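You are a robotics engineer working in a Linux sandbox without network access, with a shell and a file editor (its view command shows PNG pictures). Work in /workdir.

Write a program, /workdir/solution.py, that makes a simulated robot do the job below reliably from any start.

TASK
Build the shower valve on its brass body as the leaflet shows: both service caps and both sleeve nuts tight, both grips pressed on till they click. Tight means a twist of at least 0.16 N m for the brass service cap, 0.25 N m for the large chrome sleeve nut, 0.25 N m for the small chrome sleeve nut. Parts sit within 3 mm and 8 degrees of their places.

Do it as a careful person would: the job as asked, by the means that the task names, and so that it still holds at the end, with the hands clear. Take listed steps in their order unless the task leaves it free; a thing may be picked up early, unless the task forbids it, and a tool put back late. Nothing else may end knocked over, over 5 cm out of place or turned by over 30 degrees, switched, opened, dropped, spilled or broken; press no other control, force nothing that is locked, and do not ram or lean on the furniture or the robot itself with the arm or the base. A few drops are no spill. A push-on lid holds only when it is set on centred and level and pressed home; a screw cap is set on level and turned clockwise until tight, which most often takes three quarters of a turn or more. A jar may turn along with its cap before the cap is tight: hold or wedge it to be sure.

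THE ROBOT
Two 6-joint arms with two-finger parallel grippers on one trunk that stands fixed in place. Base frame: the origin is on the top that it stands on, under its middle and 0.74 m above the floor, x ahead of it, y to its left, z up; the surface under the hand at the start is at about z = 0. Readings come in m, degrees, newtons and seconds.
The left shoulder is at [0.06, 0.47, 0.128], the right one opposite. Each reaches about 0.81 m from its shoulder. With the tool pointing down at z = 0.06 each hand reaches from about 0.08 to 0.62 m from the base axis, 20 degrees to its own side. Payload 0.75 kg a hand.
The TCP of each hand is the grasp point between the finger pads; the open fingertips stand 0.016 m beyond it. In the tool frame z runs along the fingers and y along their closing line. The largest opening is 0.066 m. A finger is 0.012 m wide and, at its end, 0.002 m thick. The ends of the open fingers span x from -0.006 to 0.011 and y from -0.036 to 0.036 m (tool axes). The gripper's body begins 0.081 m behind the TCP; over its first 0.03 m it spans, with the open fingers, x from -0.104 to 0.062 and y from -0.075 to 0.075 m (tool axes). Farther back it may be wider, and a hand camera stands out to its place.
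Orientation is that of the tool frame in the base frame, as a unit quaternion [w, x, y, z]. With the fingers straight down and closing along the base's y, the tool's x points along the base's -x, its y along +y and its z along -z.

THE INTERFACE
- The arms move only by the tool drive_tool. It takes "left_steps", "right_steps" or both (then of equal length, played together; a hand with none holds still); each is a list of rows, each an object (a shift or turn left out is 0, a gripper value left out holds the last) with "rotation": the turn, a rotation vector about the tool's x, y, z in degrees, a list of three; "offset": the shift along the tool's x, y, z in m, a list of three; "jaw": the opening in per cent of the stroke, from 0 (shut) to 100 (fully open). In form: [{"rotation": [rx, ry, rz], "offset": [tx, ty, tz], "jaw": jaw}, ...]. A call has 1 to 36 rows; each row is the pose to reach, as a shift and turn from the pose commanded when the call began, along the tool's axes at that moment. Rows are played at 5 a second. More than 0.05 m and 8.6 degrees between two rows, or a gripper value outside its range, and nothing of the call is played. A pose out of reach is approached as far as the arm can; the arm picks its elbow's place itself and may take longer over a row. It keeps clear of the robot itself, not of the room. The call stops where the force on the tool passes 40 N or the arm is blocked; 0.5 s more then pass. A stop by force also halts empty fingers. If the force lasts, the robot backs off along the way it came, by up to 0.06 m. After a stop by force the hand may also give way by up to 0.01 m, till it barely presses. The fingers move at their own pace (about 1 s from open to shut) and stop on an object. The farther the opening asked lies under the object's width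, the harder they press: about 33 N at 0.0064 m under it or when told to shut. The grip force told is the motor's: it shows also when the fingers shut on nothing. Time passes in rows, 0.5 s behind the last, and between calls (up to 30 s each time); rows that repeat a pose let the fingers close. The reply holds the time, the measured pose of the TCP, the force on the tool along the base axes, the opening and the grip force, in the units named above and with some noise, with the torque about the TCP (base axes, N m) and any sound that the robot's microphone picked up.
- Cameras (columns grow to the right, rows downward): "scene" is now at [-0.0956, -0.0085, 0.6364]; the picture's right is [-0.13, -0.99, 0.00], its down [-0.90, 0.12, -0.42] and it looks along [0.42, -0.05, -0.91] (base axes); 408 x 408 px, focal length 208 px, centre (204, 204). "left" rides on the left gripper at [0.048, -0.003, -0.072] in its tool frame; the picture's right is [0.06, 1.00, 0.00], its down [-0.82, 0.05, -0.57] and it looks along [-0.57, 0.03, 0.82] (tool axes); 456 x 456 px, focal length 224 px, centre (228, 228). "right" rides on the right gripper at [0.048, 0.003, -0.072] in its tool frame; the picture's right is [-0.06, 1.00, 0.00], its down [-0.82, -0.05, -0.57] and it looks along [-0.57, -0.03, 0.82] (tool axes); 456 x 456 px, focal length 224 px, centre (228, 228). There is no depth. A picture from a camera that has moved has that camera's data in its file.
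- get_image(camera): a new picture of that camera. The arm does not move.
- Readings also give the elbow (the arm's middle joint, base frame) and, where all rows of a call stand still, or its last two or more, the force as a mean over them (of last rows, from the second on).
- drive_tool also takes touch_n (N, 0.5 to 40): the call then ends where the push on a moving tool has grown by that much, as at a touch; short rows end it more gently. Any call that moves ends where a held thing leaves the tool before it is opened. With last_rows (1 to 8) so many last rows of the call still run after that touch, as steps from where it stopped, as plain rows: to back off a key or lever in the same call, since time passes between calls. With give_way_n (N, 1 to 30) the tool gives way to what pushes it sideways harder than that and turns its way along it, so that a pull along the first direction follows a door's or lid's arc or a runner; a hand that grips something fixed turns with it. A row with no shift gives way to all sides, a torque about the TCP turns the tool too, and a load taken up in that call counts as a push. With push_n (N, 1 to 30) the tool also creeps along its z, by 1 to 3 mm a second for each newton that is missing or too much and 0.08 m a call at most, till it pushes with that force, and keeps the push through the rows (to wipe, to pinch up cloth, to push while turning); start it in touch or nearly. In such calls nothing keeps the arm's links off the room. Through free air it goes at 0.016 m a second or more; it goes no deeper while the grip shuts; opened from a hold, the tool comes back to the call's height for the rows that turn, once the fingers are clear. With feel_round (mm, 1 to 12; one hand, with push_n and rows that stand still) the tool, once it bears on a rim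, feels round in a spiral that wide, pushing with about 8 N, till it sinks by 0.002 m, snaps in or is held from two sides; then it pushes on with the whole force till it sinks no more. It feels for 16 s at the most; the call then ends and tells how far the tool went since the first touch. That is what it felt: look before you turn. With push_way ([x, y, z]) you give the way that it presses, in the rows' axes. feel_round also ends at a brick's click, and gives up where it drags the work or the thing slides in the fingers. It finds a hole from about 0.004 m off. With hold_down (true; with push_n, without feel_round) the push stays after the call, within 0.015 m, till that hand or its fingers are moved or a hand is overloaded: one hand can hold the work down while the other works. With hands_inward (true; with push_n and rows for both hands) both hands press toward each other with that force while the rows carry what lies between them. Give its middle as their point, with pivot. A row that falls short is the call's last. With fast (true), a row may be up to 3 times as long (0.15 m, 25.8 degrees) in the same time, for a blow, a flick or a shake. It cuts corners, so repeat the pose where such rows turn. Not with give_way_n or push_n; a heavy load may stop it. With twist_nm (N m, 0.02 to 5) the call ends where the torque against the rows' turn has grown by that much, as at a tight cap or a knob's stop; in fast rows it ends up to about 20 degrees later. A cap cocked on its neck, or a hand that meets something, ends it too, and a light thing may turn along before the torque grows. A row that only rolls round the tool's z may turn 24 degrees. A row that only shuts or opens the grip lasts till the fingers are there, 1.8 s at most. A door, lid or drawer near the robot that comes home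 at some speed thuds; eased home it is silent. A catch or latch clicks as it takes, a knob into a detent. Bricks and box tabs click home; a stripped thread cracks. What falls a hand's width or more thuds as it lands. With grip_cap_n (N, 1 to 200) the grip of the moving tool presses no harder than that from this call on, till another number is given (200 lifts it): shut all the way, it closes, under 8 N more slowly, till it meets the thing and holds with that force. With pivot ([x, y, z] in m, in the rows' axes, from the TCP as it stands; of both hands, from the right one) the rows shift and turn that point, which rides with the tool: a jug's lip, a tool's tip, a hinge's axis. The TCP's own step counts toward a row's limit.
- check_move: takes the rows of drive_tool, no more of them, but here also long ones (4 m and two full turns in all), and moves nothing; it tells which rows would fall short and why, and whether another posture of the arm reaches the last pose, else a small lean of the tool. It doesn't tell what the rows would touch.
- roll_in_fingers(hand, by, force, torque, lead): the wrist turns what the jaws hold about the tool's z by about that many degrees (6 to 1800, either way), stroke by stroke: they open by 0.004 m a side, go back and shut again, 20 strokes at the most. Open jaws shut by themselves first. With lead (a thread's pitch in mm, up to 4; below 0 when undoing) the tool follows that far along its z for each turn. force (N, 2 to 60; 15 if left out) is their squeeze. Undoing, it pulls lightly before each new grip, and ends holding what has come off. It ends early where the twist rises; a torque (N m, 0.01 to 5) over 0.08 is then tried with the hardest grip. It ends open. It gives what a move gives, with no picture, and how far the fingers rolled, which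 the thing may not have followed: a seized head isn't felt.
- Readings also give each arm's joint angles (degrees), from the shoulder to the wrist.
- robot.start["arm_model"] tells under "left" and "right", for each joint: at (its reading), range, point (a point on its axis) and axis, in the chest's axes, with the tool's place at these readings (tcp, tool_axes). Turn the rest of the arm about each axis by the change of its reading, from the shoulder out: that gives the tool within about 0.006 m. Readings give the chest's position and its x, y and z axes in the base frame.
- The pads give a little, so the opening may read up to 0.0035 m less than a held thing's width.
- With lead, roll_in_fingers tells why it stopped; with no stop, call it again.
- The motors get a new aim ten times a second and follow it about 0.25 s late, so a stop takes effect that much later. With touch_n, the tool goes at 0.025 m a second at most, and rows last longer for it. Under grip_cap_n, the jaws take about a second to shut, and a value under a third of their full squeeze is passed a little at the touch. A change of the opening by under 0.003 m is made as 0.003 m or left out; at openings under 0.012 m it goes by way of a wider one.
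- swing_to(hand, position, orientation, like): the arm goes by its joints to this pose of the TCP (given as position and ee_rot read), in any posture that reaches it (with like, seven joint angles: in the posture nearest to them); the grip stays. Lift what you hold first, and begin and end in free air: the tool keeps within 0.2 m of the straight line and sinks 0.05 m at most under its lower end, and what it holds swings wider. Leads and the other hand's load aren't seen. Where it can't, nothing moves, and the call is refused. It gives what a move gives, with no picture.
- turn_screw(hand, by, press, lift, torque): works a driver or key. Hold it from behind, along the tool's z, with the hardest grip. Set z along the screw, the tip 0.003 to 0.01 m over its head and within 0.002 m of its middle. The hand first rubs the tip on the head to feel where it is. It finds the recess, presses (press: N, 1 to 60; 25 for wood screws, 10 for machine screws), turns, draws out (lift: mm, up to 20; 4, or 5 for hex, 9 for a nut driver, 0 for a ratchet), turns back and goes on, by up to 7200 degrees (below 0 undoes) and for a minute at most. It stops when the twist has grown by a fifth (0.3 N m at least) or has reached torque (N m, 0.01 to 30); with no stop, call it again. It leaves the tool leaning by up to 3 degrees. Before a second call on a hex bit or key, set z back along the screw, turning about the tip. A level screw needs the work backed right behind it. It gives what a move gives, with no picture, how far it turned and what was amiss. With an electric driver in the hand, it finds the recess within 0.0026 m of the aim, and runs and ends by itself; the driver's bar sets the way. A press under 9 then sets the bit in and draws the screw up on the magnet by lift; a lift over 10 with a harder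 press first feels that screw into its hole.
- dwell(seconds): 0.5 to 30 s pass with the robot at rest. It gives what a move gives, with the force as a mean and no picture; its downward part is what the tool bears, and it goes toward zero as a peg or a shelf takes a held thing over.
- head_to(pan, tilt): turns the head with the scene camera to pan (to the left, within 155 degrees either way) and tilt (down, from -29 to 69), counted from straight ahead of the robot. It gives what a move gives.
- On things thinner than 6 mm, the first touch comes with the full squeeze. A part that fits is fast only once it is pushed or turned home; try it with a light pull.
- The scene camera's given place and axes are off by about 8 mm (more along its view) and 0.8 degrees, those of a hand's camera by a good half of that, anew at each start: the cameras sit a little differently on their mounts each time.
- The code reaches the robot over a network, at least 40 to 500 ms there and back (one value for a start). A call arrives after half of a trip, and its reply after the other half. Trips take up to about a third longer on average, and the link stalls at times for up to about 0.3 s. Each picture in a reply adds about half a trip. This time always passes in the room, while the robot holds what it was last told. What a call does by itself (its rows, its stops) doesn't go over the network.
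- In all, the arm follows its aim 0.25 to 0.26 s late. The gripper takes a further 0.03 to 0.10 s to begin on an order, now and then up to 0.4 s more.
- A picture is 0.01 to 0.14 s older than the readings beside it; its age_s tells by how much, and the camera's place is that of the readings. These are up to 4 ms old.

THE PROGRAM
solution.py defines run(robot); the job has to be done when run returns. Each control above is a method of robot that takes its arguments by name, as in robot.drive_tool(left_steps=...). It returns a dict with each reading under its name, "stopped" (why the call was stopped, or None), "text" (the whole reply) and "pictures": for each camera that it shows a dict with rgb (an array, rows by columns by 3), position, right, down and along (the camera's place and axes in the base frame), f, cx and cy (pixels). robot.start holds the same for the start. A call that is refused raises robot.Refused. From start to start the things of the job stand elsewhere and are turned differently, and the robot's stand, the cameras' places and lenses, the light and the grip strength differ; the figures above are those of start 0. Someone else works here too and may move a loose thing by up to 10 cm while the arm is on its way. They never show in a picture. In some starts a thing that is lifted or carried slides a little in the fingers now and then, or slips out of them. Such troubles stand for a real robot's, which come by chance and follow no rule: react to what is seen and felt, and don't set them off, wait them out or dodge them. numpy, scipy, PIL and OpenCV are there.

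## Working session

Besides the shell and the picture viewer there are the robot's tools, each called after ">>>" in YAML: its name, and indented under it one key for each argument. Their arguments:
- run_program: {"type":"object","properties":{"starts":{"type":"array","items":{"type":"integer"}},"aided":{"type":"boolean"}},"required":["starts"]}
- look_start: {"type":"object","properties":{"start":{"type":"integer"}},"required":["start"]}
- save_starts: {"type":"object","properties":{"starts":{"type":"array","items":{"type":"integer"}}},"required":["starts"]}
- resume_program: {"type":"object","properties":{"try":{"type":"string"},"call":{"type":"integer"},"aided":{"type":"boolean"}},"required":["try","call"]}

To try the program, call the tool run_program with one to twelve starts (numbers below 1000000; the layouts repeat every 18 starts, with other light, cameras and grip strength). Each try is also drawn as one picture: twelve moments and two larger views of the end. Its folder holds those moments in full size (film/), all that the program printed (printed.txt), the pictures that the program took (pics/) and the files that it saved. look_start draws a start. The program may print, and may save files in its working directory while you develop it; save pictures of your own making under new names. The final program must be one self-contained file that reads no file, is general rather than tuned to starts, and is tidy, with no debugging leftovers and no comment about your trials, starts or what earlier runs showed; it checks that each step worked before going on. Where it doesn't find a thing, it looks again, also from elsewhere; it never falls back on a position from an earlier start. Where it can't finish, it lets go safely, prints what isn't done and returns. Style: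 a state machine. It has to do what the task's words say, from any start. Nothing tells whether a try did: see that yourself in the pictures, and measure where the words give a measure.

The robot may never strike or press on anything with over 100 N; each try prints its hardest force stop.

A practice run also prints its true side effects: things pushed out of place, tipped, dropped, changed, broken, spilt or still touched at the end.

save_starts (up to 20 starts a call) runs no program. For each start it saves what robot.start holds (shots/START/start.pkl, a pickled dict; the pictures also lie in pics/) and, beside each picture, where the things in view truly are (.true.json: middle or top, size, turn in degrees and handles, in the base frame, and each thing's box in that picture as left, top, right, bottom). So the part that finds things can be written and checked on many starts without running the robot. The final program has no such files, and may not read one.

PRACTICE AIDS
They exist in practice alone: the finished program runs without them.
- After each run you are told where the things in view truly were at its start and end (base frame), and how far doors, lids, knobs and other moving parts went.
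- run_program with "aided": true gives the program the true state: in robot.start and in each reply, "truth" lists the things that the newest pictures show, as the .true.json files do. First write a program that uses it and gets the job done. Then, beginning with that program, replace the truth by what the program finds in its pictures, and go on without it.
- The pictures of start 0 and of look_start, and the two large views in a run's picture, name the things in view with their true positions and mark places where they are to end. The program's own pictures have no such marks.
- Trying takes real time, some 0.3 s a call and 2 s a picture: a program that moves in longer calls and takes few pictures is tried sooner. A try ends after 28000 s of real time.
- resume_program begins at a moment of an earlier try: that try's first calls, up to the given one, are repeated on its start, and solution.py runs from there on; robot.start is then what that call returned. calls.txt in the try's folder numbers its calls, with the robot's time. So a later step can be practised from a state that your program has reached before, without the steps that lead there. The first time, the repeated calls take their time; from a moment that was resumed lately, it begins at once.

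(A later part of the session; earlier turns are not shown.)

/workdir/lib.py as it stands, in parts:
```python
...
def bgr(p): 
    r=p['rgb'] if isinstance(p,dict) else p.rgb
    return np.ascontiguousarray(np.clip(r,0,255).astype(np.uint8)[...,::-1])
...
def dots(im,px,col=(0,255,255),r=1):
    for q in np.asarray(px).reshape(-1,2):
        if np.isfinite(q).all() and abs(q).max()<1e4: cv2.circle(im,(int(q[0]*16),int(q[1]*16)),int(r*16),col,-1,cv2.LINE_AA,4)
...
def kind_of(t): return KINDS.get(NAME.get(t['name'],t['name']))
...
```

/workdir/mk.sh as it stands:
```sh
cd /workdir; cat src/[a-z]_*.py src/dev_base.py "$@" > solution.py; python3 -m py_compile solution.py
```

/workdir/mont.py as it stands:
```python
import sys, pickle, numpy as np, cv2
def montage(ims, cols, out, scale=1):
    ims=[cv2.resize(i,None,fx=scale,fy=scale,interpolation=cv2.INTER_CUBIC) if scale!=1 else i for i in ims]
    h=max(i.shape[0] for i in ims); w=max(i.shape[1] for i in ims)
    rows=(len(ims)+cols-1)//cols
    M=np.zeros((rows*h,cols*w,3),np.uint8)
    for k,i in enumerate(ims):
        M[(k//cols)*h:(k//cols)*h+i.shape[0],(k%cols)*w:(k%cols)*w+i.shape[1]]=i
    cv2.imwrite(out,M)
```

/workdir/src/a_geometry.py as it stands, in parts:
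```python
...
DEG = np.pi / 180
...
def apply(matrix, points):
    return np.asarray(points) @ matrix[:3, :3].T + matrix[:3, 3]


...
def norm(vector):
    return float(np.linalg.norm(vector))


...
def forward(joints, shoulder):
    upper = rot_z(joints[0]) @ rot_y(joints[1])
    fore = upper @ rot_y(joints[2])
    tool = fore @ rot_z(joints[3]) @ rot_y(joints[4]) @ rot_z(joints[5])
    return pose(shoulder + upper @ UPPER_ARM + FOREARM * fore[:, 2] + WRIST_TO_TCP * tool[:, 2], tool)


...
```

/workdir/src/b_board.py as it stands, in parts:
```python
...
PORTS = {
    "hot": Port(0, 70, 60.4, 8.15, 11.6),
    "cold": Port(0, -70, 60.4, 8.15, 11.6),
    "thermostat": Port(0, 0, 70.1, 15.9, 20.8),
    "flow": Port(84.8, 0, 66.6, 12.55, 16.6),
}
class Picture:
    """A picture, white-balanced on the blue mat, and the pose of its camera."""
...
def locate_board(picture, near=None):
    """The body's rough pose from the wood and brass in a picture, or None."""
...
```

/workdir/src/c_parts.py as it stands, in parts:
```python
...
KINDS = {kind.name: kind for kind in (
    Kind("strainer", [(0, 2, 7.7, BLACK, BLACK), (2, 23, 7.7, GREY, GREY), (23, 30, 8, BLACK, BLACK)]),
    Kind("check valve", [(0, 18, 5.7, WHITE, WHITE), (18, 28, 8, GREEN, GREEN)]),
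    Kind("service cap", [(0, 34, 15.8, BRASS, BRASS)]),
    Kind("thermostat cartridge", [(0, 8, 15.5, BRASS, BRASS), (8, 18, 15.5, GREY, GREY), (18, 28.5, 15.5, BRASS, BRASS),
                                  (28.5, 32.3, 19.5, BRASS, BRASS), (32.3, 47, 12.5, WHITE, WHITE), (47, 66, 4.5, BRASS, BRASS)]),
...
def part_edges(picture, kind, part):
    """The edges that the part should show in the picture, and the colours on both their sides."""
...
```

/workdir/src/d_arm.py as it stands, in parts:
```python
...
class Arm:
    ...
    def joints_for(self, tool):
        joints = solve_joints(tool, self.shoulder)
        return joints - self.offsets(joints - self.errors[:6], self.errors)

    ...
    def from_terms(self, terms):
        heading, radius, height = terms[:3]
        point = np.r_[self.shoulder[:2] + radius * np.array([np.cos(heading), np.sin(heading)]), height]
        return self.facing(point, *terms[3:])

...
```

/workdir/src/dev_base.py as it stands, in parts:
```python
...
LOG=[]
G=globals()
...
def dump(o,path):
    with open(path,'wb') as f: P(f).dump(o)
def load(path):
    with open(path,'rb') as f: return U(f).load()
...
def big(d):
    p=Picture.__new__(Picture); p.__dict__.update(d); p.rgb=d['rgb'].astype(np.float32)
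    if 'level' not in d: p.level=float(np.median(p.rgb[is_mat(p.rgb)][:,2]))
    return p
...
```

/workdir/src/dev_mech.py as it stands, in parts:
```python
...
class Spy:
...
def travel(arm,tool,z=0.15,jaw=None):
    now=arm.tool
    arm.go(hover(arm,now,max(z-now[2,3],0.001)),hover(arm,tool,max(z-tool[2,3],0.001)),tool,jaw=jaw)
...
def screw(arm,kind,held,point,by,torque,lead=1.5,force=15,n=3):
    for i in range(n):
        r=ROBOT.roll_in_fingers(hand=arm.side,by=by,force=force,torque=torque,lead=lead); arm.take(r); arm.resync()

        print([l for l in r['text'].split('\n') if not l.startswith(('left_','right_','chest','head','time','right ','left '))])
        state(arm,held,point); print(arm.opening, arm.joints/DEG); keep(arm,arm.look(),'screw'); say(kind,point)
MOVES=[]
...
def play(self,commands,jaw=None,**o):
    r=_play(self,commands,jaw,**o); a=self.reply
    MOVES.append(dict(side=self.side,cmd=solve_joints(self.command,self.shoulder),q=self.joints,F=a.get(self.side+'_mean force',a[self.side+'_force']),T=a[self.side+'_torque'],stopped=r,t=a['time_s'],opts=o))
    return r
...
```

>>> resume_program:
  try: "runs/013_start0"
  call: 266
  aided: true

```text
start 0: the program ran to its end; ended at 1090 s after 234 calls; force stops 1, the hardest at 40 N; side effects: none; picture: runs/015_start0/film.png
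truly, at the start (base frame, m): mesh strainer middle [0.458, -0.046, 0.015], turned 143.0 degrees; mesh strainer middle [0.175, -0.043, 0.015], turned -142.0 degrees; green check valve middle [0.287, 0.17, 0.014], turned 65.0 degrees; thermostat cartridge middle [0.406, -0.228, 0.033], turned -110.0 degrees; flow cartridge middle [0.276, -0.472, 0.029], turned 129.0 degrees; red stop ring middle [0.337, 0.196, 0.005], turned -92.0 degrees; brass service cap middle [0.428, 0.146, 0.017], turned -79.0 degrees; brass service cap middle [0.442, 0.349, 0.017], turned -107.0 degrees; large chrome sleeve nut middle [0.208, -0.358, 0.011], turned -17.0 degrees; temperature grip middle [0.319, -0.369, 0.014], turned 153.0 degrees; small chrome sleeve nut middle [0.447, 0.03, 0.011], turned 177.0 degrees; flow grip middle [0.105, -0.172, 0.014], turned -29.0 degrees; check valve holder middle [0.22, 0.22, 0.007], turned -90.0 degrees; leaflet middle [0.599, 0.0, 0.133], turned -90.0 degrees
truly, at the end (base frame, m): mesh strainer middle [0.458, -0.046, 0.015], turned 143.0 degrees; green check valve middle [0.169, -0.09, 0.014], turned 84.0 degrees; thermostat cartridge middle [0.255, 0.0, 0.076], turned -78.0 degrees; flow cartridge middle [0.34, 0.0, 0.072], turned -173.0 degrees; red stop ring middle [0.369, 0.272, 0.005], turned -90.0 degrees; brass service cap middle [0.255, 0.07, 0.069], turned -102.0 degrees; brass service cap middle [0.442, 0.349, 0.017], turned -107.0 degrees; large chrome sleeve nut middle [0.255, 0.0, 0.069], turned 6.0 degrees; temperature grip middle [0.255, 0.0, 0.104], turned -158.0 degrees; small chrome sleeve nut middle [0.34, 0.0, 0.067], turned -142.0 degrees; flow grip middle [0.339, -0.001, 0.097], turned -47.0 degrees; leaflet middle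 [0.599, 0.0, 0.133], turned -90.0 degrees; check valve holder middle [0.22, 0.22, 0.007], turned -90.0 degrees
6) stops so far: 1, the hardest at 40 N 14:86.9(18) stops so far: 1, the hardest at 40 N 16:86.1(19) stops so far: 1, the hardest at 40 N 18:85.0(26) heard: snap stops so far: 1, the hardest at 40 N 20:85.0(22) stops so far: 1, the hardest at 40 N 22:84.9(31) stops so far: 1, the hardest at 40 N 25:84.8(30) stops so far: 1, the hardest at 40 N 27:84.4(28) stops so far: 1, the hardest at 40 N 29:83.7(34) stops so far: 1, the hardest at 40 N 31:83.4(36) stops so far: 1, the hardest at 40 N 33:83.3(36) stops so far: 1, the hardest at 40 N 34:83.2(36) stops so far: 1, the hardest at 40 N 34:83.0(36) stops so far: 1, the hardest at 40 N 
  T placed temperature grip ([0.255, 0.0, 0.104], 0, -158.0, [0.09, 0.118])
SNAP s13 1029.1
flow grip seen [-4.96  1.12 -5.44] 0.89
 miss [-0.33  0.42  0.86] opening 0.0364 33.2
 held [ 3.4   0.   24.85] [-1.24 -0.06 -1.71  0.2  -0.13 -0.  ] 0.62
  T  flow grip ([0.102, -0.179, 0.068], 1, -28.0, [0.054, 0.083])
 over miss [ 0.01  0.65 -0.01] board 42 [-0.73 -0.12 -0.4   0.08  0.08 -0.11]
  T  flow grip ([0.339, 0.0, 0.125], 0, -51.0, [0.111, 0.139])
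0:103.5(2) stops so far: 1, the hardest at 40 N 0:100.9(2) stops so far: 1, the hardest at 40 N 1:97.6(2) stops so far: 1, the hardest at 40 N 0:95.5(4) stops so far: 1, the hardest at 40 N 1:95.4(-1) stops so far: 1, the hardest at 40 N 3:95.5(1) stops so far: 1, the hardest at 40 N 6:95.9(-2) stops so far: 1, the hardest at 40 N 8:96.0(1) stops so far: 1, the hardest at 40 N 11:95.9(4) stops so far: 1, the hardest at 40 N 13:95.5(5) stops so far: 1, the hardest at 40 N 15:92.9(9) stops so far: 1, the hardest at 40 N 15:89.4(5) stops so far: 1, the hardest at 40 N 15:88.2(13) stops so far: 1, the hardest at 40 N 16:88.2(9) stops so far: 1, the hardest at 40 N 18:88.2(8) stops so far: 1, the hardest at 40 N 20:88.1(17) stops so far: 1, the hardest at 40 N 23:88.1(19) stops so far: 1, the hardest at 40 N 25:87.8(15) stops so far: 1, the hardest at 40 N 27:78.2(9) stops so far: 1, the hardest at 40 N 22:78.1(18) stops so far: 1, the hardest at 40 N 24:77.9(14) stops so far: 1, the hardest at 40 N 26:77.0(15) heard: snap stops so far: 1, the hardest at 40 N 28:77.0(21) stops so far: 1, the hardest at 40 N 30:77.0(18) stops so far: 1, the hardest at 40 N 32:76.9(25) stops so far: 1, the hardest at 40 N 34:76.9(22) stops so far: 1, the hardest at 40 N 34:76.9(22) stops so far: 1, the hardest at 40 N 
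  T placed flow grip ([0.339, -0.001, 0.097], 2, -47.0, [0.082, 0.111])
SNAP s14 1090.2
```

```bash
cd /workdir && head -c -1900 runs/015_start0/printed.txt
```

```text
0.0185
0:47.8(6) 2:47.8(13) 4:47.8(9) 6:46.6(7) 7:46.3(14) 8:44.2(15) 9:41.9(9) 9:41.9(18) 11:41.7(18) 12:41.6(16) 14:41.4(17) 16:41.3(24) 18:41.4(20) 20:41.3(22) 22:41.3(26) 24:41.2(24) 25:41.2(34) 27:41.2(27) 29:41.4(2) stops so far: 1, the hardest at 40 N stopped in row 2 (right hand): the force on the tool passed its limit at 40 N (the readings are from after the stop); the commanded pose is now the measured one 31:41.2(34) stops so far: 1, the hardest at 40 N 33:41.2(31) stops so far: 1, the hardest at 40 N 35:41.2(36) stops so far: 1, the hardest at 40 N 37:41.1(37) stops so far: 1, the hardest at 40 N 38:41.1(39) stops so far: 1, the hardest at 40 N 38:41.1(40) stops so far: 1, the hardest at 40 N 
  T placed flow cartridge ([0.34, 0.0, 0.072], 0, -173.0, [0.043, 0.101])
SNAP s10 741.6
small nut seen [-2.03 -3.99 -1.56] 0.92
 miss [ 0.27  0.82 -1.76] opening 0.0418 33.2
 held [ 0.81  0.   19.22] [-1.58  0.31 -0.44 -0.48  0.22  0.03] 0.22
  T  small nut ([0.446, 0.033, 0.056], 2, 177.0, [0.044, 0.068])
[-48.94  33.42   3.51   0.93   1.76   0.01]
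 over miss [ 0.28  0.05 -0.91] board 60 [-0.59  0.1  -0.31 -0.05 -0.08 -0.04]
  T  small nut ([0.34, 0.0, 0.121], 0, 167.0, [0.11, 0.132])
0:101.0(1) stops so far: 1, the hardest at 40 N 0:96.0(-1) stops so far: 1, the hardest at 40 N 0:92.4(1) stops so far: 1, the hardest at 40 N 0:88.9(1) stops so far: 1, the hardest at 40 N 1:87.0(1) stops so far: 1, the hardest at 40 N 2:85.6(-2) stops so far: 1, the hardest at 40 N 4:80.6(-4) stops so far: 1, the hardest at 40 N 4:80.1(-0) stops so far: 1, the hardest at 40 N 6:76.9(-1) stops so far: 1, the hardest at 40 N 6:75.9(1) stops so far: 1, the hardest at 40 N 6:74.2(1) stops so far: 1, the hardest at 40 N 6:74.0(1) stops so far: 1, the hardest at 40 N 6:73.8(2) stops so far: 1, the hardest at 40 N 
  T  small nut ([0.34, 0.001, 0.087], 1, 166.0, [0.076, 0.099])
   turned 160 foot [ 0.99  0.92 77.71] F [1.0, -2.6, 0.4] T -0.02 None []
  T  small nut ([0.34, 0.001, 0.092], 4, 7.0, [0.079, 0.105])
0.0399 0.0
   turned 480 foot [ 2.15  0.73 78.74] F [-0.9, 3.7, -1.5] T -0.03 None []
  T  small nut ([0.34, 0.0, 0.07], 0, -17.0, [0.059, 0.081])
0.0399 0.0
   turned 800 foot [ 1.83  0.31 77.24] F [-2.9, 4.1, -1.5] T -0.02 None []
  T  small nut ([0.34, 0.0, 0.069], 0, -21.0, [0.058, 0.08])
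0.0399 0.1
   turned 1120 foot [ 0.53 -0.43 76.95] F [2.5, -3.1, 2.8] T 0.01 None []
  T  small nut ([0.34, 0.0, 0.069], 0, -86.0, [0.058, 0.08])
0.0399 0.0
   turned 1440 foot [ 0.63 -1.1  76.55] F [3.5, -4.9, 3.8] T 0.02 None []
  T  small nut ([0.34, 0.0, 0.069], 0, -176.0, [0.058, 0.08])
0.0423 9.7
   turned 1760 foot [ 0.99 -0.13 74.03] F [1.0, -2.0, 1.2] T 0.04 None []
  T  small nut ([0.34, 0.0, 0.067], 0, -143.0, [0.056, 0.078])
0.0433 15.5
SNAP s11 920.8
stop ring seen [0. 0. 0.] 0.0
 miss [-0.84 -0.24 -0.1 ] opening 0.0 17.5
 held [ 2.62  0.   18.39] [ 0. -0.  0.  0.  0. -0.] 0.0
  T  stop ring ([0.369, 0.272, 0.005], 0, -90.0, [0.0, 0.009])
 over miss [ 0.3  -0.02 -0.62] board 121 [-0.38 -0.22  0.23 -0.03 -0.08 -0.01]
  T  stop ring ([0.369, 0.272, 0.005], 0, -90.0, [0.0, 0.009])
0:110.2(3) stops so far: 1, the hardest at 40 N 1:107.8(4) stops so far: 1, the hardest at 40 N 1:106.4(12) stops so far: 1, the hardest at 40 N 3:106.4(6) stops so far: 1, the hardest at 40 N 5:106.4(12) stops so far: 1, the hardest at 40 N 8:106.4(10) stops so far: 1, the hardest at 40 N 10:106.4(16) stops so far: 1, the hardest at 40 N 13:106.4(17) stops so far: 1, the hardest at 40 N 16:106.4(24) stops so far: 1, the hardest at 40 N 18:106.4(20) stops so far: 1, the hardest at 40 N 21:106.4(21) stops so far: 1, the hardest at 40 N 23:106.4(33) stops so far: 1, the hardest at 40 N 25:106.4(28) stops so far: 1, the hardest at 40 N 25:106.4(28) stops so far: 1, the hardest at 40 N 
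  T placed stop ring ([0.369, 0.272, 0.005], 0, -90.0, [0.0, 0.009])
SNAP s12 971.7
temperature grip seen [-10.18  -0.09  -1.38] 0.87
 miss [-0.37  0.15 -0.55] opening 0.044 33.3
 held [ 2.73  0.   23.44] [ 0.53 -0.07 -1.97 -0.26  0.92  0.  ] 0.62
  T  temperature grip ([0.313, -0.37, 0.064], 1, 153.0, [0.049, 0.078])
 over miss [0.49 0.32 1.32] board 99 [ 0.06 -0.61  0.17  0.21  0.04 -0.01]
  T  temperature grip ([0.255, -0.001, 0.132], 1, -161.0, [0.118, 0.147])
0:111.6(4) stops so far: 1, the hardest at 40 N 0:108.1(3) stops so far: 1, the hardest at 40 N 0:103.8(3) stops so far: 1, the hardest at 40 N 0:100.8(4) stops so far: 1, the hardest at 40 N 0:98.1(4) stops so far: 1, the hardest at 40 N 0:95.9(5) stops so far: 1, the hardest at 40 N 1:93.4(3) stops so far: 1, the hardest at 40 N 1:91.2(4) stops so far: 1, the hardest at 40 N 2:87.6(4) stops so far: 1, the hardest at 40 N 2:87.2(11) stops so far: 1, the hardest at 40 N 4:87.2(14) stops so far: 1, the hardest at 40 N 6:87.1(16) stops so far: 1, the hardest at 40 N 9:87.1(17) stops so far: 1, the hardest at 40 N 11:87.0(16) stops so far: 1, the hardest at 40 N 14:86.9(18) stops so far: 1, the hardest at 40 N 16:86.1(19) stops so far: 1, the hardest at 40 N 18:85.0(26) heard: snap stops so far: 1, the hardest at 40 N 20:85.0(22) stops so far: 1, the hardest at 40 N 22:84.9(31) stops so far: 1, the hardest at 40 N 25:84.8(30) stops so far: 1, the hardest at 40 N 27:84.4(28) stops so far: 1, the hardest at 40 N 29:83.7(34) stops so far: 1, the hardest at 40 N 31:83.4(36) stops so far: 1, the hardest at 40 N 33:83.3(36) stops so far: 1, the hardest at 40 N 34:83.2(36) stops so far: 1, the hardest at 40 N 34:83.0(3
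```

```bash
cd /workdir
sed -i "s/'right ','left '))/'right ','left ','stops so'))/" src/dev_mech.py; grep -n " 741.6 s" runs/015_start0/calls.txt; cat > src/dev_run.py <<'EOF'
def run(robot):
    G['ROBOT']=Spy(robot)
    (L,R),cal=load('/workdir/runs/015_start0/s10.pkl')
    try:
        for r in (0.55,0.42):
            tool=R.from_terms(np.array([25*DEG,r,0.12,0,0,0])); travel(R,tool,0.16); q=R.joints_for(tool)
            f=lambda d:forward(q+d*DEG,R.shoulder)
            for d in (-2,-1,0,0.25,0.5,0.75,1,1.5,1,0.5,0,-0.25,-0.5,-0.75,-1,-1.5):
                R.play([f(d*np.array([0.5,1,-1,1,1,1]))]*2); print(d,(R.joints-q)/DEG*[2,1,-1,1,1,1])
            for amp in (np.array([0.3,0.9,-0.6,0.5,0.5,0.5]),np.array([0.4,1.3,-0.9,0.7,0.7,0.7])):
              for hold in (1,2):
                for s in (1,-1):
                    R.play([f(s*2*np.array([0.5,1,-1,1,1,1]))]*2)
                    seq=[a*sg for a in (1,1,0.9,0.8) for sg in [1]*hold+[-1]*hold]
                    R.play([f(a*amp) for a in seq]+[f(0)]); print('dither',amp[1],hold,s,(R.joints-q)/DEG)
    finally:
        pickle.dump(dict(log=LOG,body=cal.body,moves=MOVES),open('log.pkl','wb'))
EOF
sh mk.sh src/dev_mech.py src/dev_run.py
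```

```text
302:302 741.6 s drive_tool
```

>>> resume_program:
  try: "runs/015_start0"
  call: 302
  aided: true

```text
start 0: the program crashed; ended at 799 s after 34 calls; force stops 1, the hardest at 40 N; side effects: none; picture: runs/016_start0/film.png
truly, at the start (base frame, m): mesh strainer middle [0.458, -0.046, 0.015], turned 143.0 degrees; mesh strainer middle [0.175, -0.043, 0.015], turned -142.0 degrees; green check valve middle [0.287, 0.17, 0.014], turned 65.0 degrees; thermostat cartridge middle [0.406, -0.228, 0.033], turned -110.0 degrees; flow cartridge middle [0.276, -0.472, 0.029], turned 129.0 degrees; red stop ring middle [0.337, 0.196, 0.005], turned -92.0 degrees; brass service cap middle [0.428, 0.146, 0.017], turned -79.0 degrees; brass service cap middle [0.442, 0.349, 0.017], turned -107.0 degrees; large chrome sleeve nut middle [0.208, -0.358, 0.011], turned -17.0 degrees; temperature grip middle [0.319, -0.369, 0.014], turned 153.0 degrees; small chrome sleeve nut middle [0.447, 0.03, 0.011], turned 177.0 degrees; flow grip middle [0.105, -0.172, 0.014], turned -29.0 degrees; check valve holder middle [0.22, 0.22, 0.007], turned -90.0 degrees; leaflet middle [0.599, 0.0, 0.133], turned -90.0 degrees
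truly, at the end (base frame, m): mesh strainer middle [0.458, -0.046, 0.015], turned 143.0 degrees; thermostat cartridge middle [0.255, 0.0, 0.076], turned -78.0 degrees; flow cartridge middle [0.34, 0.0, 0.072], turned -173.0 degrees; red stop ring middle [0.337, 0.196, 0.005], turned -92.0 degrees; brass service cap middle [0.255, 0.07, 0.069], turned -102.0 degrees; brass service cap middle [0.442, 0.349, 0.017], turned -107.0 degrees; large chrome sleeve nut middle [0.255, 0.0, 0.069], turned 6.0 degrees; temperature grip middle [0.319, -0.369, 0.014], turned 153.0 degrees; small chrome sleeve nut middle [0.447, 0.03, 0.011], turned 177.0 degrees; flow grip middle [0.105, -0.172, 0.014], turned -29.0 degrees; leaflet middle [0.626, -0.013, 0.133], turned -82.0 degrees; check valve holder middle [0.22, 0.22, 0.007], turned -90.0 degrees
-2 [-2.32  2.82  5.57 -0.8   1.14 -3.89]
-1 [-1.73  2.38  5.62 -0.25  1.8  -2.77]
0 [-0.91  3.12  7.21  0.95  3.01 -1.84]
0.25 [-0.32  3.78  8.31  0.92  3.94 -1.59]
0.5 [-0.3   4.2   8.93  1.31  4.29 -1.55]
0.75 [-0.02  4.06  8.68  1.62  4.11 -0.79]
1 [ 0.3   4.34  8.81  1.69  4.3  -0.62]
1.5 [ 0.84  4.72  9.14  2.29  4.82 -0.17]
1 [ 0.78  4.91  9.06  1.96  4.64 -0.25]
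0.5 [ 0.66  4.82  8.79  1.42  4.1  -0.93]
0 [ 0.55  4.49  8.01  1.16  3.47 -1.56]
-0.25 [ 0.28  4.24  7.64  1.04  3.24 -2.06]
-0.5 [-0.32  4.18  7.74  0.83  3.44 -2.39]
-0.75 [-0.41  3.94  7.22  0.48  2.64 -2.54]
-1 [-0.42  3.93  7.28  0.29  2.86 -2.82]
-1.5 [-1.23  3.26  6.22 -0.64  1.83 -3.23]
dither 0.9 1 1 [-0.12  4.14 -8.04  0.75  3.58 -1.67]
dither 0.9 1 -1 [-0.31  3.3  -7.02  1.14  2.94 -1.92]
dither 0.9 2 1 [-0.38  3.93 -7.58  0.9   3.4  -1.77]
dither 0.9 2 -1 [-0.25  3.73 -7.88  0.82  3.57 -1.66]
dither 1.3 1 1 [-0.16  4.52 -8.57  1.03  3.9  -1.81]
dither 1.3 1 -1 [-0.25  3.95 -7.62  0.73  3.23 -1.65]
dither 1.3 2 1 [-0.3   3.55 -8.16  0.88  3.78 -1.86]
dither 1.3 2 -1 [-0.2   4.01 -7.44  1.01  3.16 -1.92]
Traceback (most recent call last):
  File "solution.py", line 945, in run
    tool=R.from_terms(np.array([25*DEG,r,0.12,0,0,0])); travel(R,tool,0.16); q=R.joints_for(tool)
                                                        ~~~~~~^^^^^^^^^^^^^
  File "solution.py", line 848, in travel
    arm.go(hover(arm,now,max(z-now[2,3],0.001)),hover(arm,tool,max(z-tool[2,3],0.001)),tool,jaw=jaw)
    ~~~~~~^^^^^^^^^^^^^^^^^^^^^^^^^^^^^^^^^^^^^^^^^^^^^^^^^^^^^^^^^^^^^^^^^^^^^^^^^^^^^^^^^^^^^^^^^^
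  File "solution.py", line 726, in go
    raise Trouble(f"the {self.side} hand did not arrive")
<run_path>.Trouble: the right hand did not arrive
```

```bash
cd /workdir && head -c -1950 runs/016_start0/printed.txt
```

```text
-2
```

```bash
cd /workdir; grep -n " 566.5 s" runs/013_start0/calls.txt; sed -i 's#runs/015_start0/s10.pkl#runs/013_start0/s7.pkl#; s/np.array(\[25\*DEG,r,0.12,0,0,0\])); travel(R,tool,0.16)/np.array([-5*DEG,r,0.12,0,0,0])); R.go(R.facing(np.array([0.3,-0.2,0.2])),R.facing(np.array([0.4,-0.5,0.2])),tool)/' src/dev_run.py; sed -i 's/print(d,(R.joints-q)\/DEG\*\[2,1,-1,1,1,1\])/print(d,(R.joints-q)\/DEG*[2,1,-1,1,1,1],R.reply["right_force"])/' src/dev_run.py; sh mk.sh src/dev_mech.py src/dev_run.py
```

```text
208:208 566.5 s drive_tool
```

>>> resume_program:
  try: "runs/013_start0"
  call: 208
  aided: true

```text
start 0: the program ran to its end; ended at 684 s after 66 calls; force stops 0; side effects: none; picture: runs/017_start0/film.png
truly, at the start (base frame, m): mesh strainer middle [0.458, -0.046, 0.015], turned 143.0 degrees; mesh strainer middle [0.175, -0.043, 0.015], turned -142.0 degrees; green check valve middle [0.287, 0.17, 0.014], turned 65.0 degrees; thermostat cartridge middle [0.406, -0.228, 0.033], turned -110.0 degrees; flow cartridge middle [0.276, -0.472, 0.029], turned 129.0 degrees; red stop ring middle [0.337, 0.196, 0.005], turned -92.0 degrees; brass service cap middle [0.428, 0.146, 0.017], turned -79.0 degrees; brass service cap middle [0.442, 0.349, 0.017], turned -107.0 degrees; large chrome sleeve nut middle [0.208, -0.358, 0.011], turned -17.0 degrees; temperature grip middle [0.319, -0.369, 0.014], turned 153.0 degrees; small chrome sleeve nut middle [0.447, 0.03, 0.011], turned 177.0 degrees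; flow grip middle [0.105, -0.172, 0.014], turned -29.0 degrees; check valve holder middle [0.22, 0.22, 0.007], turned -90.0 degrees; leaflet middle [0.599, 0.0, 0.133], turned -90.0 degrees
truly, at the end (base frame, m): mesh strainer middle [0.458, -0.046, 0.015], turned 143.0 degrees; green check valve middle [0.169, -0.09, 0.014], turned 84.0 degrees; thermostat cartridge middle [0.255, 0.0, 0.076], turned -78.0 degrees; flow cartridge middle [0.339, -0.001, 0.079], turned -173.0 degrees; red stop ring middle [0.337, 0.196, 0.005], turned -92.0 degrees; brass service cap middle [0.255, 0.07, 0.069], turned -102.0 degrees; brass service cap middle [0.442, 0.349, 0.017], turned -107.0 degrees; large chrome sleeve nut middle [0.208, -0.358, 0.011], turned -17.0 degrees; temperature grip middle [0.319, -0.369, 0.014], turned 153.0 degrees; small chrome sleeve nut middle [0.447, 0.03, 0.011], turned 177.0 degrees; flow grip middle [0.105, -0.172, 0.014], turned -29.0 degrees; check valve holder middle [0.22, 0.22, 0.007], turned -90.0 degrees
.8, 1.0, -2.3]
0.5 [-0.24  0.64  0.53  1.33  0.52  0.03] [-7.1, 0.4, 0.0]
0.75 [-0.28  1.    0.68  1.66  0.9   0.48] [-18.2, 1.4, -4.0]
1 [0.37 1.26 1.01 1.65 0.98 0.8 ] [-5.8, -0.2, 0.3]
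1.5 [0.89 1.75 1.53 2.1  1.48 1.17] [-14.5, 0.9, -2.8]
1 [0.91 1.8  1.63 1.99 1.53 1.18] [-4.7, 0.9, 0.6]
0.5 [0.35 1.79 0.71 1.54 0.49 0.36] [16.9, -0.2, 2.8]
0 [-0.05  1.57  0.66  0.97  0.63  0.14] [-8.4, 0.8, -4.7]
-0.25 [-0.56  1.79  0.43  0.98  0.15 -0.55] [22.8, -1.8, 1.9]
-0.5 [-0.56  1.67  0.3   0.41  0.13 -0.56] [3.8, 0.1, -4.2]
-0.75 [-0.67  1.24 -0.23  0.19 -0.44 -0.59] [23.7, -0.9, 1.6]
-1 [-1.13  1.04 -0.52  0.09 -0.54 -0.93] [7.9, -0.2, -1.7]
-1.5 [-1.58  0.74 -0.7  -0.34 -0.94 -1.6 ] [23.5, -0.6, 1.9]
dither 0.9 1 1 [-0.24  1.59  0.03  0.75 -0.09 -0.04]
dither 0.9 1 -1 [-0.24  0.56 -0.18  0.65  0.33 -0.09]
dither 0.9 2 1 [-0.35  1.19 -0.08  0.76 -0.04 -0.06]
dither 0.9 2 -1 [-0.26  0.96  0.01  0.87  0.09 -0.19]
dither 1.3 1 1 [-0.22  1.6  -0.38  0.63  0.18 -0.04]
dither 1.3 1 -1 [-0.23  0.97 -0.35  0.88  0.21 -0.3 ]
dither 1.3 2 1 [-0.45  1.56 -0.35  0.87  0.06 -0.5 ]
dither 1.3 2 -1 [-0.25  1.27 -0.88  0.53  0.54 -0.46]
-2 [-2.3  -2.01 -1.78 -0.82 -1.79 -2.48] [1.3, 0.4, 4.0]
-1 [-1.68 -1.17 -1.62 -0.19 -1.25 -1.57] [-9.4, -0.7, -2.1]
0 [-0.58 -0.17 -0.74  0.71 -0.35 -0.41] [-9.9, 1.0, -2.5]
0.25 [-0.48  0.17 -0.37  1.06  0.02 -0.37] [-9.6, 0.0, -1.2]
0.5 [-0.29  0.2  -0.34  1.3   0.03 -0.35] [-8.6, -0.2, -1.8]
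0.75 [-0.33  0.73  0.17  1.78  0.49 -0.08] [-9.7, 0.4, -2.0]
1 [0.13 0.9  0.35 1.77 0.62 0.27] [-8.5, 0.5, -1.3]
1.5 [0.82 1.43 0.92 2.24 1.38 1.03] [-10.9, 1.3, -2.1]
1 [0.69 1.39 0.87 2.12 1.01 0.43] [2.1, 0.6, 1.9]
0.5 [0.5  1.36 0.78 1.64 0.71 0.38] [8.1, -0.2, 2.5]
0 [-0.    1.25  0.11  1.04  0.   -0.34] [12.5, -0.7, -0.2]
-0.25 [-0.73  1.2   0.1   1.05  0.02 -0.59] [10.0, 0.0, -0.6]
-0.5 [-0.65  0.82 -0.36  0.45 -0.53 -0.8 ] [11.3, -0.5, -1.2]
-0.75 [-0.95  0.76 -0.38  0.34 -0.5  -0.92] [10.3, 0.3, -0.6]
-1 [-1.32  0.6  -0.48  0.36 -0.58 -1.56] [11.7, -0.7, 0.2]
-1.5 [-1.6  -0.16 -1.15 -0.34 -1.12 -2.04] [11.4, -0.2, -0.2]
dither 0.9 1 1 [-0.22  1.03  0.09  0.93 -0.1  -0.52]
dither 0.9 1 -1 [-0.3   0.35  0.22  0.95 -0.02 -0.51]
dither 0.9 2 1 [-0.31  0.62  0.18  0.81 -0.13 -0.24]
dither 0.9 2 -1 [-0.19  0.64  0.33  0.81 -0.19 -0.46]
dither 1.3 1 1 [-0.29  0.93  0.08  0.94 -0.23 -0.71]
dither 1.3 1 -1 [-0.27  0.56  0.17  0.95 -0.19 -0.82]
dither 1.3 2 1 [-0.46  0.6   0.19  0.94  0.1  -0.78]
dither 1.3 2 -1 [-0.25  0.52  0.27  0.7  -0.01 -0.49]
```

```bash
cd /workdir && head -c -1950 runs/017_start0/printed.txt
```

```text
-2 [-2.43 -1.35 -1.07 -0.92 -1.36 -2.08] [1.0, 0.5, 3.5]
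-1 [-1.68 -0.57 -0.9  -0.2  -0.85 -1.24] [-17.6, 0.9, -4.0]
0 [-0.56  0.58  0.44  0.65  0.46 -0.26] [-18.3, 0.8, -3.5]
0.25 [-0.55  0.57  0.44  1.11  0.48 -0.13] [-14.8, 1.0, -2.3]
0.5 [-0.24  0.64  0.53  1.33  0.52  0.03] [-7.1, 0.4, 0.0]
0.75 [-0.28  1.    0.68  1.66  0.9   0.48] [-18.2, 1.4, -4.0]
1 [0.37 1.26 1.01 1.65 0.98 0.8 ] [-5.8, -0.2, 0.3]
1.5 [0.89 1.75 1.53 2.1  1.48 1.17] [-14.5, 0.9, -2.8]
1 [0.91 1.8  1.63 1.99 1.53 1.18] [-4.7, 0.9, 0.6]
0.5 [0.35 1.79 0.71 1.54 0.49 0.36] [16.9, -0.2, 2.8]
0 [-0.05  1.57  0.66  0.97  0.63  0.14] [-8.4, 0.8, -4.7]
-0.25 [-0.56  1.79  0.43  0.98  0.15 -0.55] [22.8, -1.8, 1.9]
-0.5 [-0.56  1.67  0.3   0.41  0.13 -0.56] [3.8, 0.1, -4.2]
-0.75 [-0.67  1.24 -0.
```

```bash
cd /workdir
cat > t2.py <<'EOF'
exec(open('lib.py').read())
import json
for s in range(18):
    st=pickle.load(open(f'shots/{s}/start.pkl','rb'))
    T={}
    for c in ('scene','left','right'):
        for t in json.load(open(f'shots/{s}/pics/000_{c}.true.json'))['things']: T[(t['name'],tuple(t['centre']))]=t
    h=[t for t in T.values() if 'holder' in t['name']]
    b=locate_board(Picture(st['pictures']['scene']))
    sh=[np.array(st['chest position'])+st['arm_model'][a]['point'][1] for a in('left','right')]
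    d=lambda p:'%.0f/%.0f'%tuple(1000*norm((p-x)[:2]) for x in sh)
    far=sorted([(min(norm((np.array(t['centre'])-x)[:2]) for x in sh),t['name'][:6],t['centre'][:2]) for t in T.values() if kind_of(t)])
    print(s,(b[:2,3]*1000).round(),h and (h[0]['centre'][:2],h[0]['yaw']),*[n[:2]+' '+d(apply(b,p.place)) for n,p in PORTS.items()],len(far),'near %.2f far %.3f'%(far[0][0],far[-1][0]),far[-1][1:])
EOF
python3 t2.py
```

```text
0 [256.   0.] ([0.22, 0.22], -90.0) ho 447/576 co 573/444 th 509/509 fl 551/544 12 near 0.19 far 0.586 ('small ', [0.447, 0.03])
1 [292.  52.] ([0.27, 0.27], -90.0) ho 418/636 co 540/508 th 478/571 fl 524/611 13 near 0.16 far 0.558 ('large ', [0.474, -0.096])
2 [248.   4.] ([0.22, 0.22], -90.0) ho 438/576 co 568/446 th 502/510 fl 540/547 12 near 0.18 far 0.553 ('thermo', [0.426, 0.055])
3 [306.  56.] ([0.27, 0.27], -90.0) ho 421/643 co 544/520 th 481/581 fl 526/625 13 near 0.21 far 0.618 ('flow c', [0.468, -0.006])
4 [330.  40.] ([0.27, 0.27], -90.0) ho 450/640 co 568/516 th 508/577 fl 557/621 13 near 0.16 far 0.644 ('mesh s', [0.51, 0.01])
5 [186.  -6.] ([0.17, 0.22], -90.0) ho 425/549 co 560/414 th 492/481 fl 520/510 11 near 0.17 far 0.544 ('flow c', [0.363, 0.018])
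6 [262.  96.] ([0.22, 0.32], -90.0) ho 363/666 co 489/537 th 425/601 fl 468/638 12 near 0.18 far 0.488 ('red st', [0.344, -0.073])
7 [318.  48.] ([0.27, 0.27], -90.0) ho 439/644 co 554/515 th 495/579 fl 547/617 10 near 0.19 far 0.499 ('flow g', [0.552, -0.387])
8 [302. 142.] ([0.27, 0.37], -90.0) ho 354/724 co 466/594 th 408/658 fl 463/694 13 near 0.23 far 0.629 ('temper', [0.485, -0.006])
9 [292.  34.] ([0.27, 0.27], -90.0) ho 432/618 co 558/494 th 494/555 fl 535/599 12 near 0.16 far 0.628 ('flow c', [0.478, -0.002])
10 [ 246. -102.] ([0.22, 0.12], -90.0) ho 537/477 co 667/350 th 601/412 fl 637/453 12 near 0.18 far 0.492 ('green ', [0.378, 0.094])
11 [324.  48.] ([0.27, 0.27], -90.0) ho 438/643 co 560/522 th 498/581 fl 544/628 11 near 0.20 far 0.625 ('flow c', [0.478, -0.005])
12 [292. -52.] ([0.27, 0.17], -90.0) ho 508/540 co 636/418 th 571/478 fl 611/525 11 near 0.16 far 0.590 ('small ', [0.473, -0.049])
13 [196. -40.] ([0.188, 0.153], -99.0) ho 461/518 co 596/385 th 528/451 fl 556/483 11 near 0.19 far 0.550 ('mesh s', [0.353, -0.005])
14 [260. -12.] ([0.22, 0.22], -90.0) ho 458/564 co 587/436 th 522/500 fl 560/539 12 near 0.15 far 0.576 ('brass ', [0.572, 0.205])
15 [258.   8.] ([0.22, 0.22], -90.0) ho 439/583 co 568/454 th 503/517 fl 542/555 12 near 0.21 far 0.545 ('mesh s', [0.463, -0.103])
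16 [300.  52.] ([0.27, 0.27], -90.0) ho 421/637 co 545/514 th 482/575 fl 526/619 12 near 0.19 far 0.554 ('thermo', [0.491, 0.122])
17 [300. -52.] ([0.27, 0.17], -90.0) ho 513/545 co 637/421 th 574/482 fl 618/526 12 near 0.19 far 0.588 ('mesh s', [0.465, 0.044])
```

```bash
cd /workdir
cat > t1.py <<'EOF'
exec(open('lib.py').read())
ims=[]
for r in ('008','013','015'):
  for e in pickle.load(open(f'runs/{r}_start0/log.pkl','rb'))['log']:
    if e['tag']!='over' or e['kind']=='stop ring': continue
    p=big(e['pic']); k=KINDS[e['kind']]
    im=cv2.convertScaleAbs(bgr(p)[60:360,78:378],alpha=1.4); im=cv2.resize(im,None,fx=2,fy=2,interpolation=cv2.INTER_CUBIC)
    dots(im,(part_edges(p,k,e['part'])[1]-[78,60]+0.25)*2,r=1); ims.append(im)
montage(ims,3,'v/a.png',0.9)
EOF
python3 t1.py
```

```text
(no output)
```

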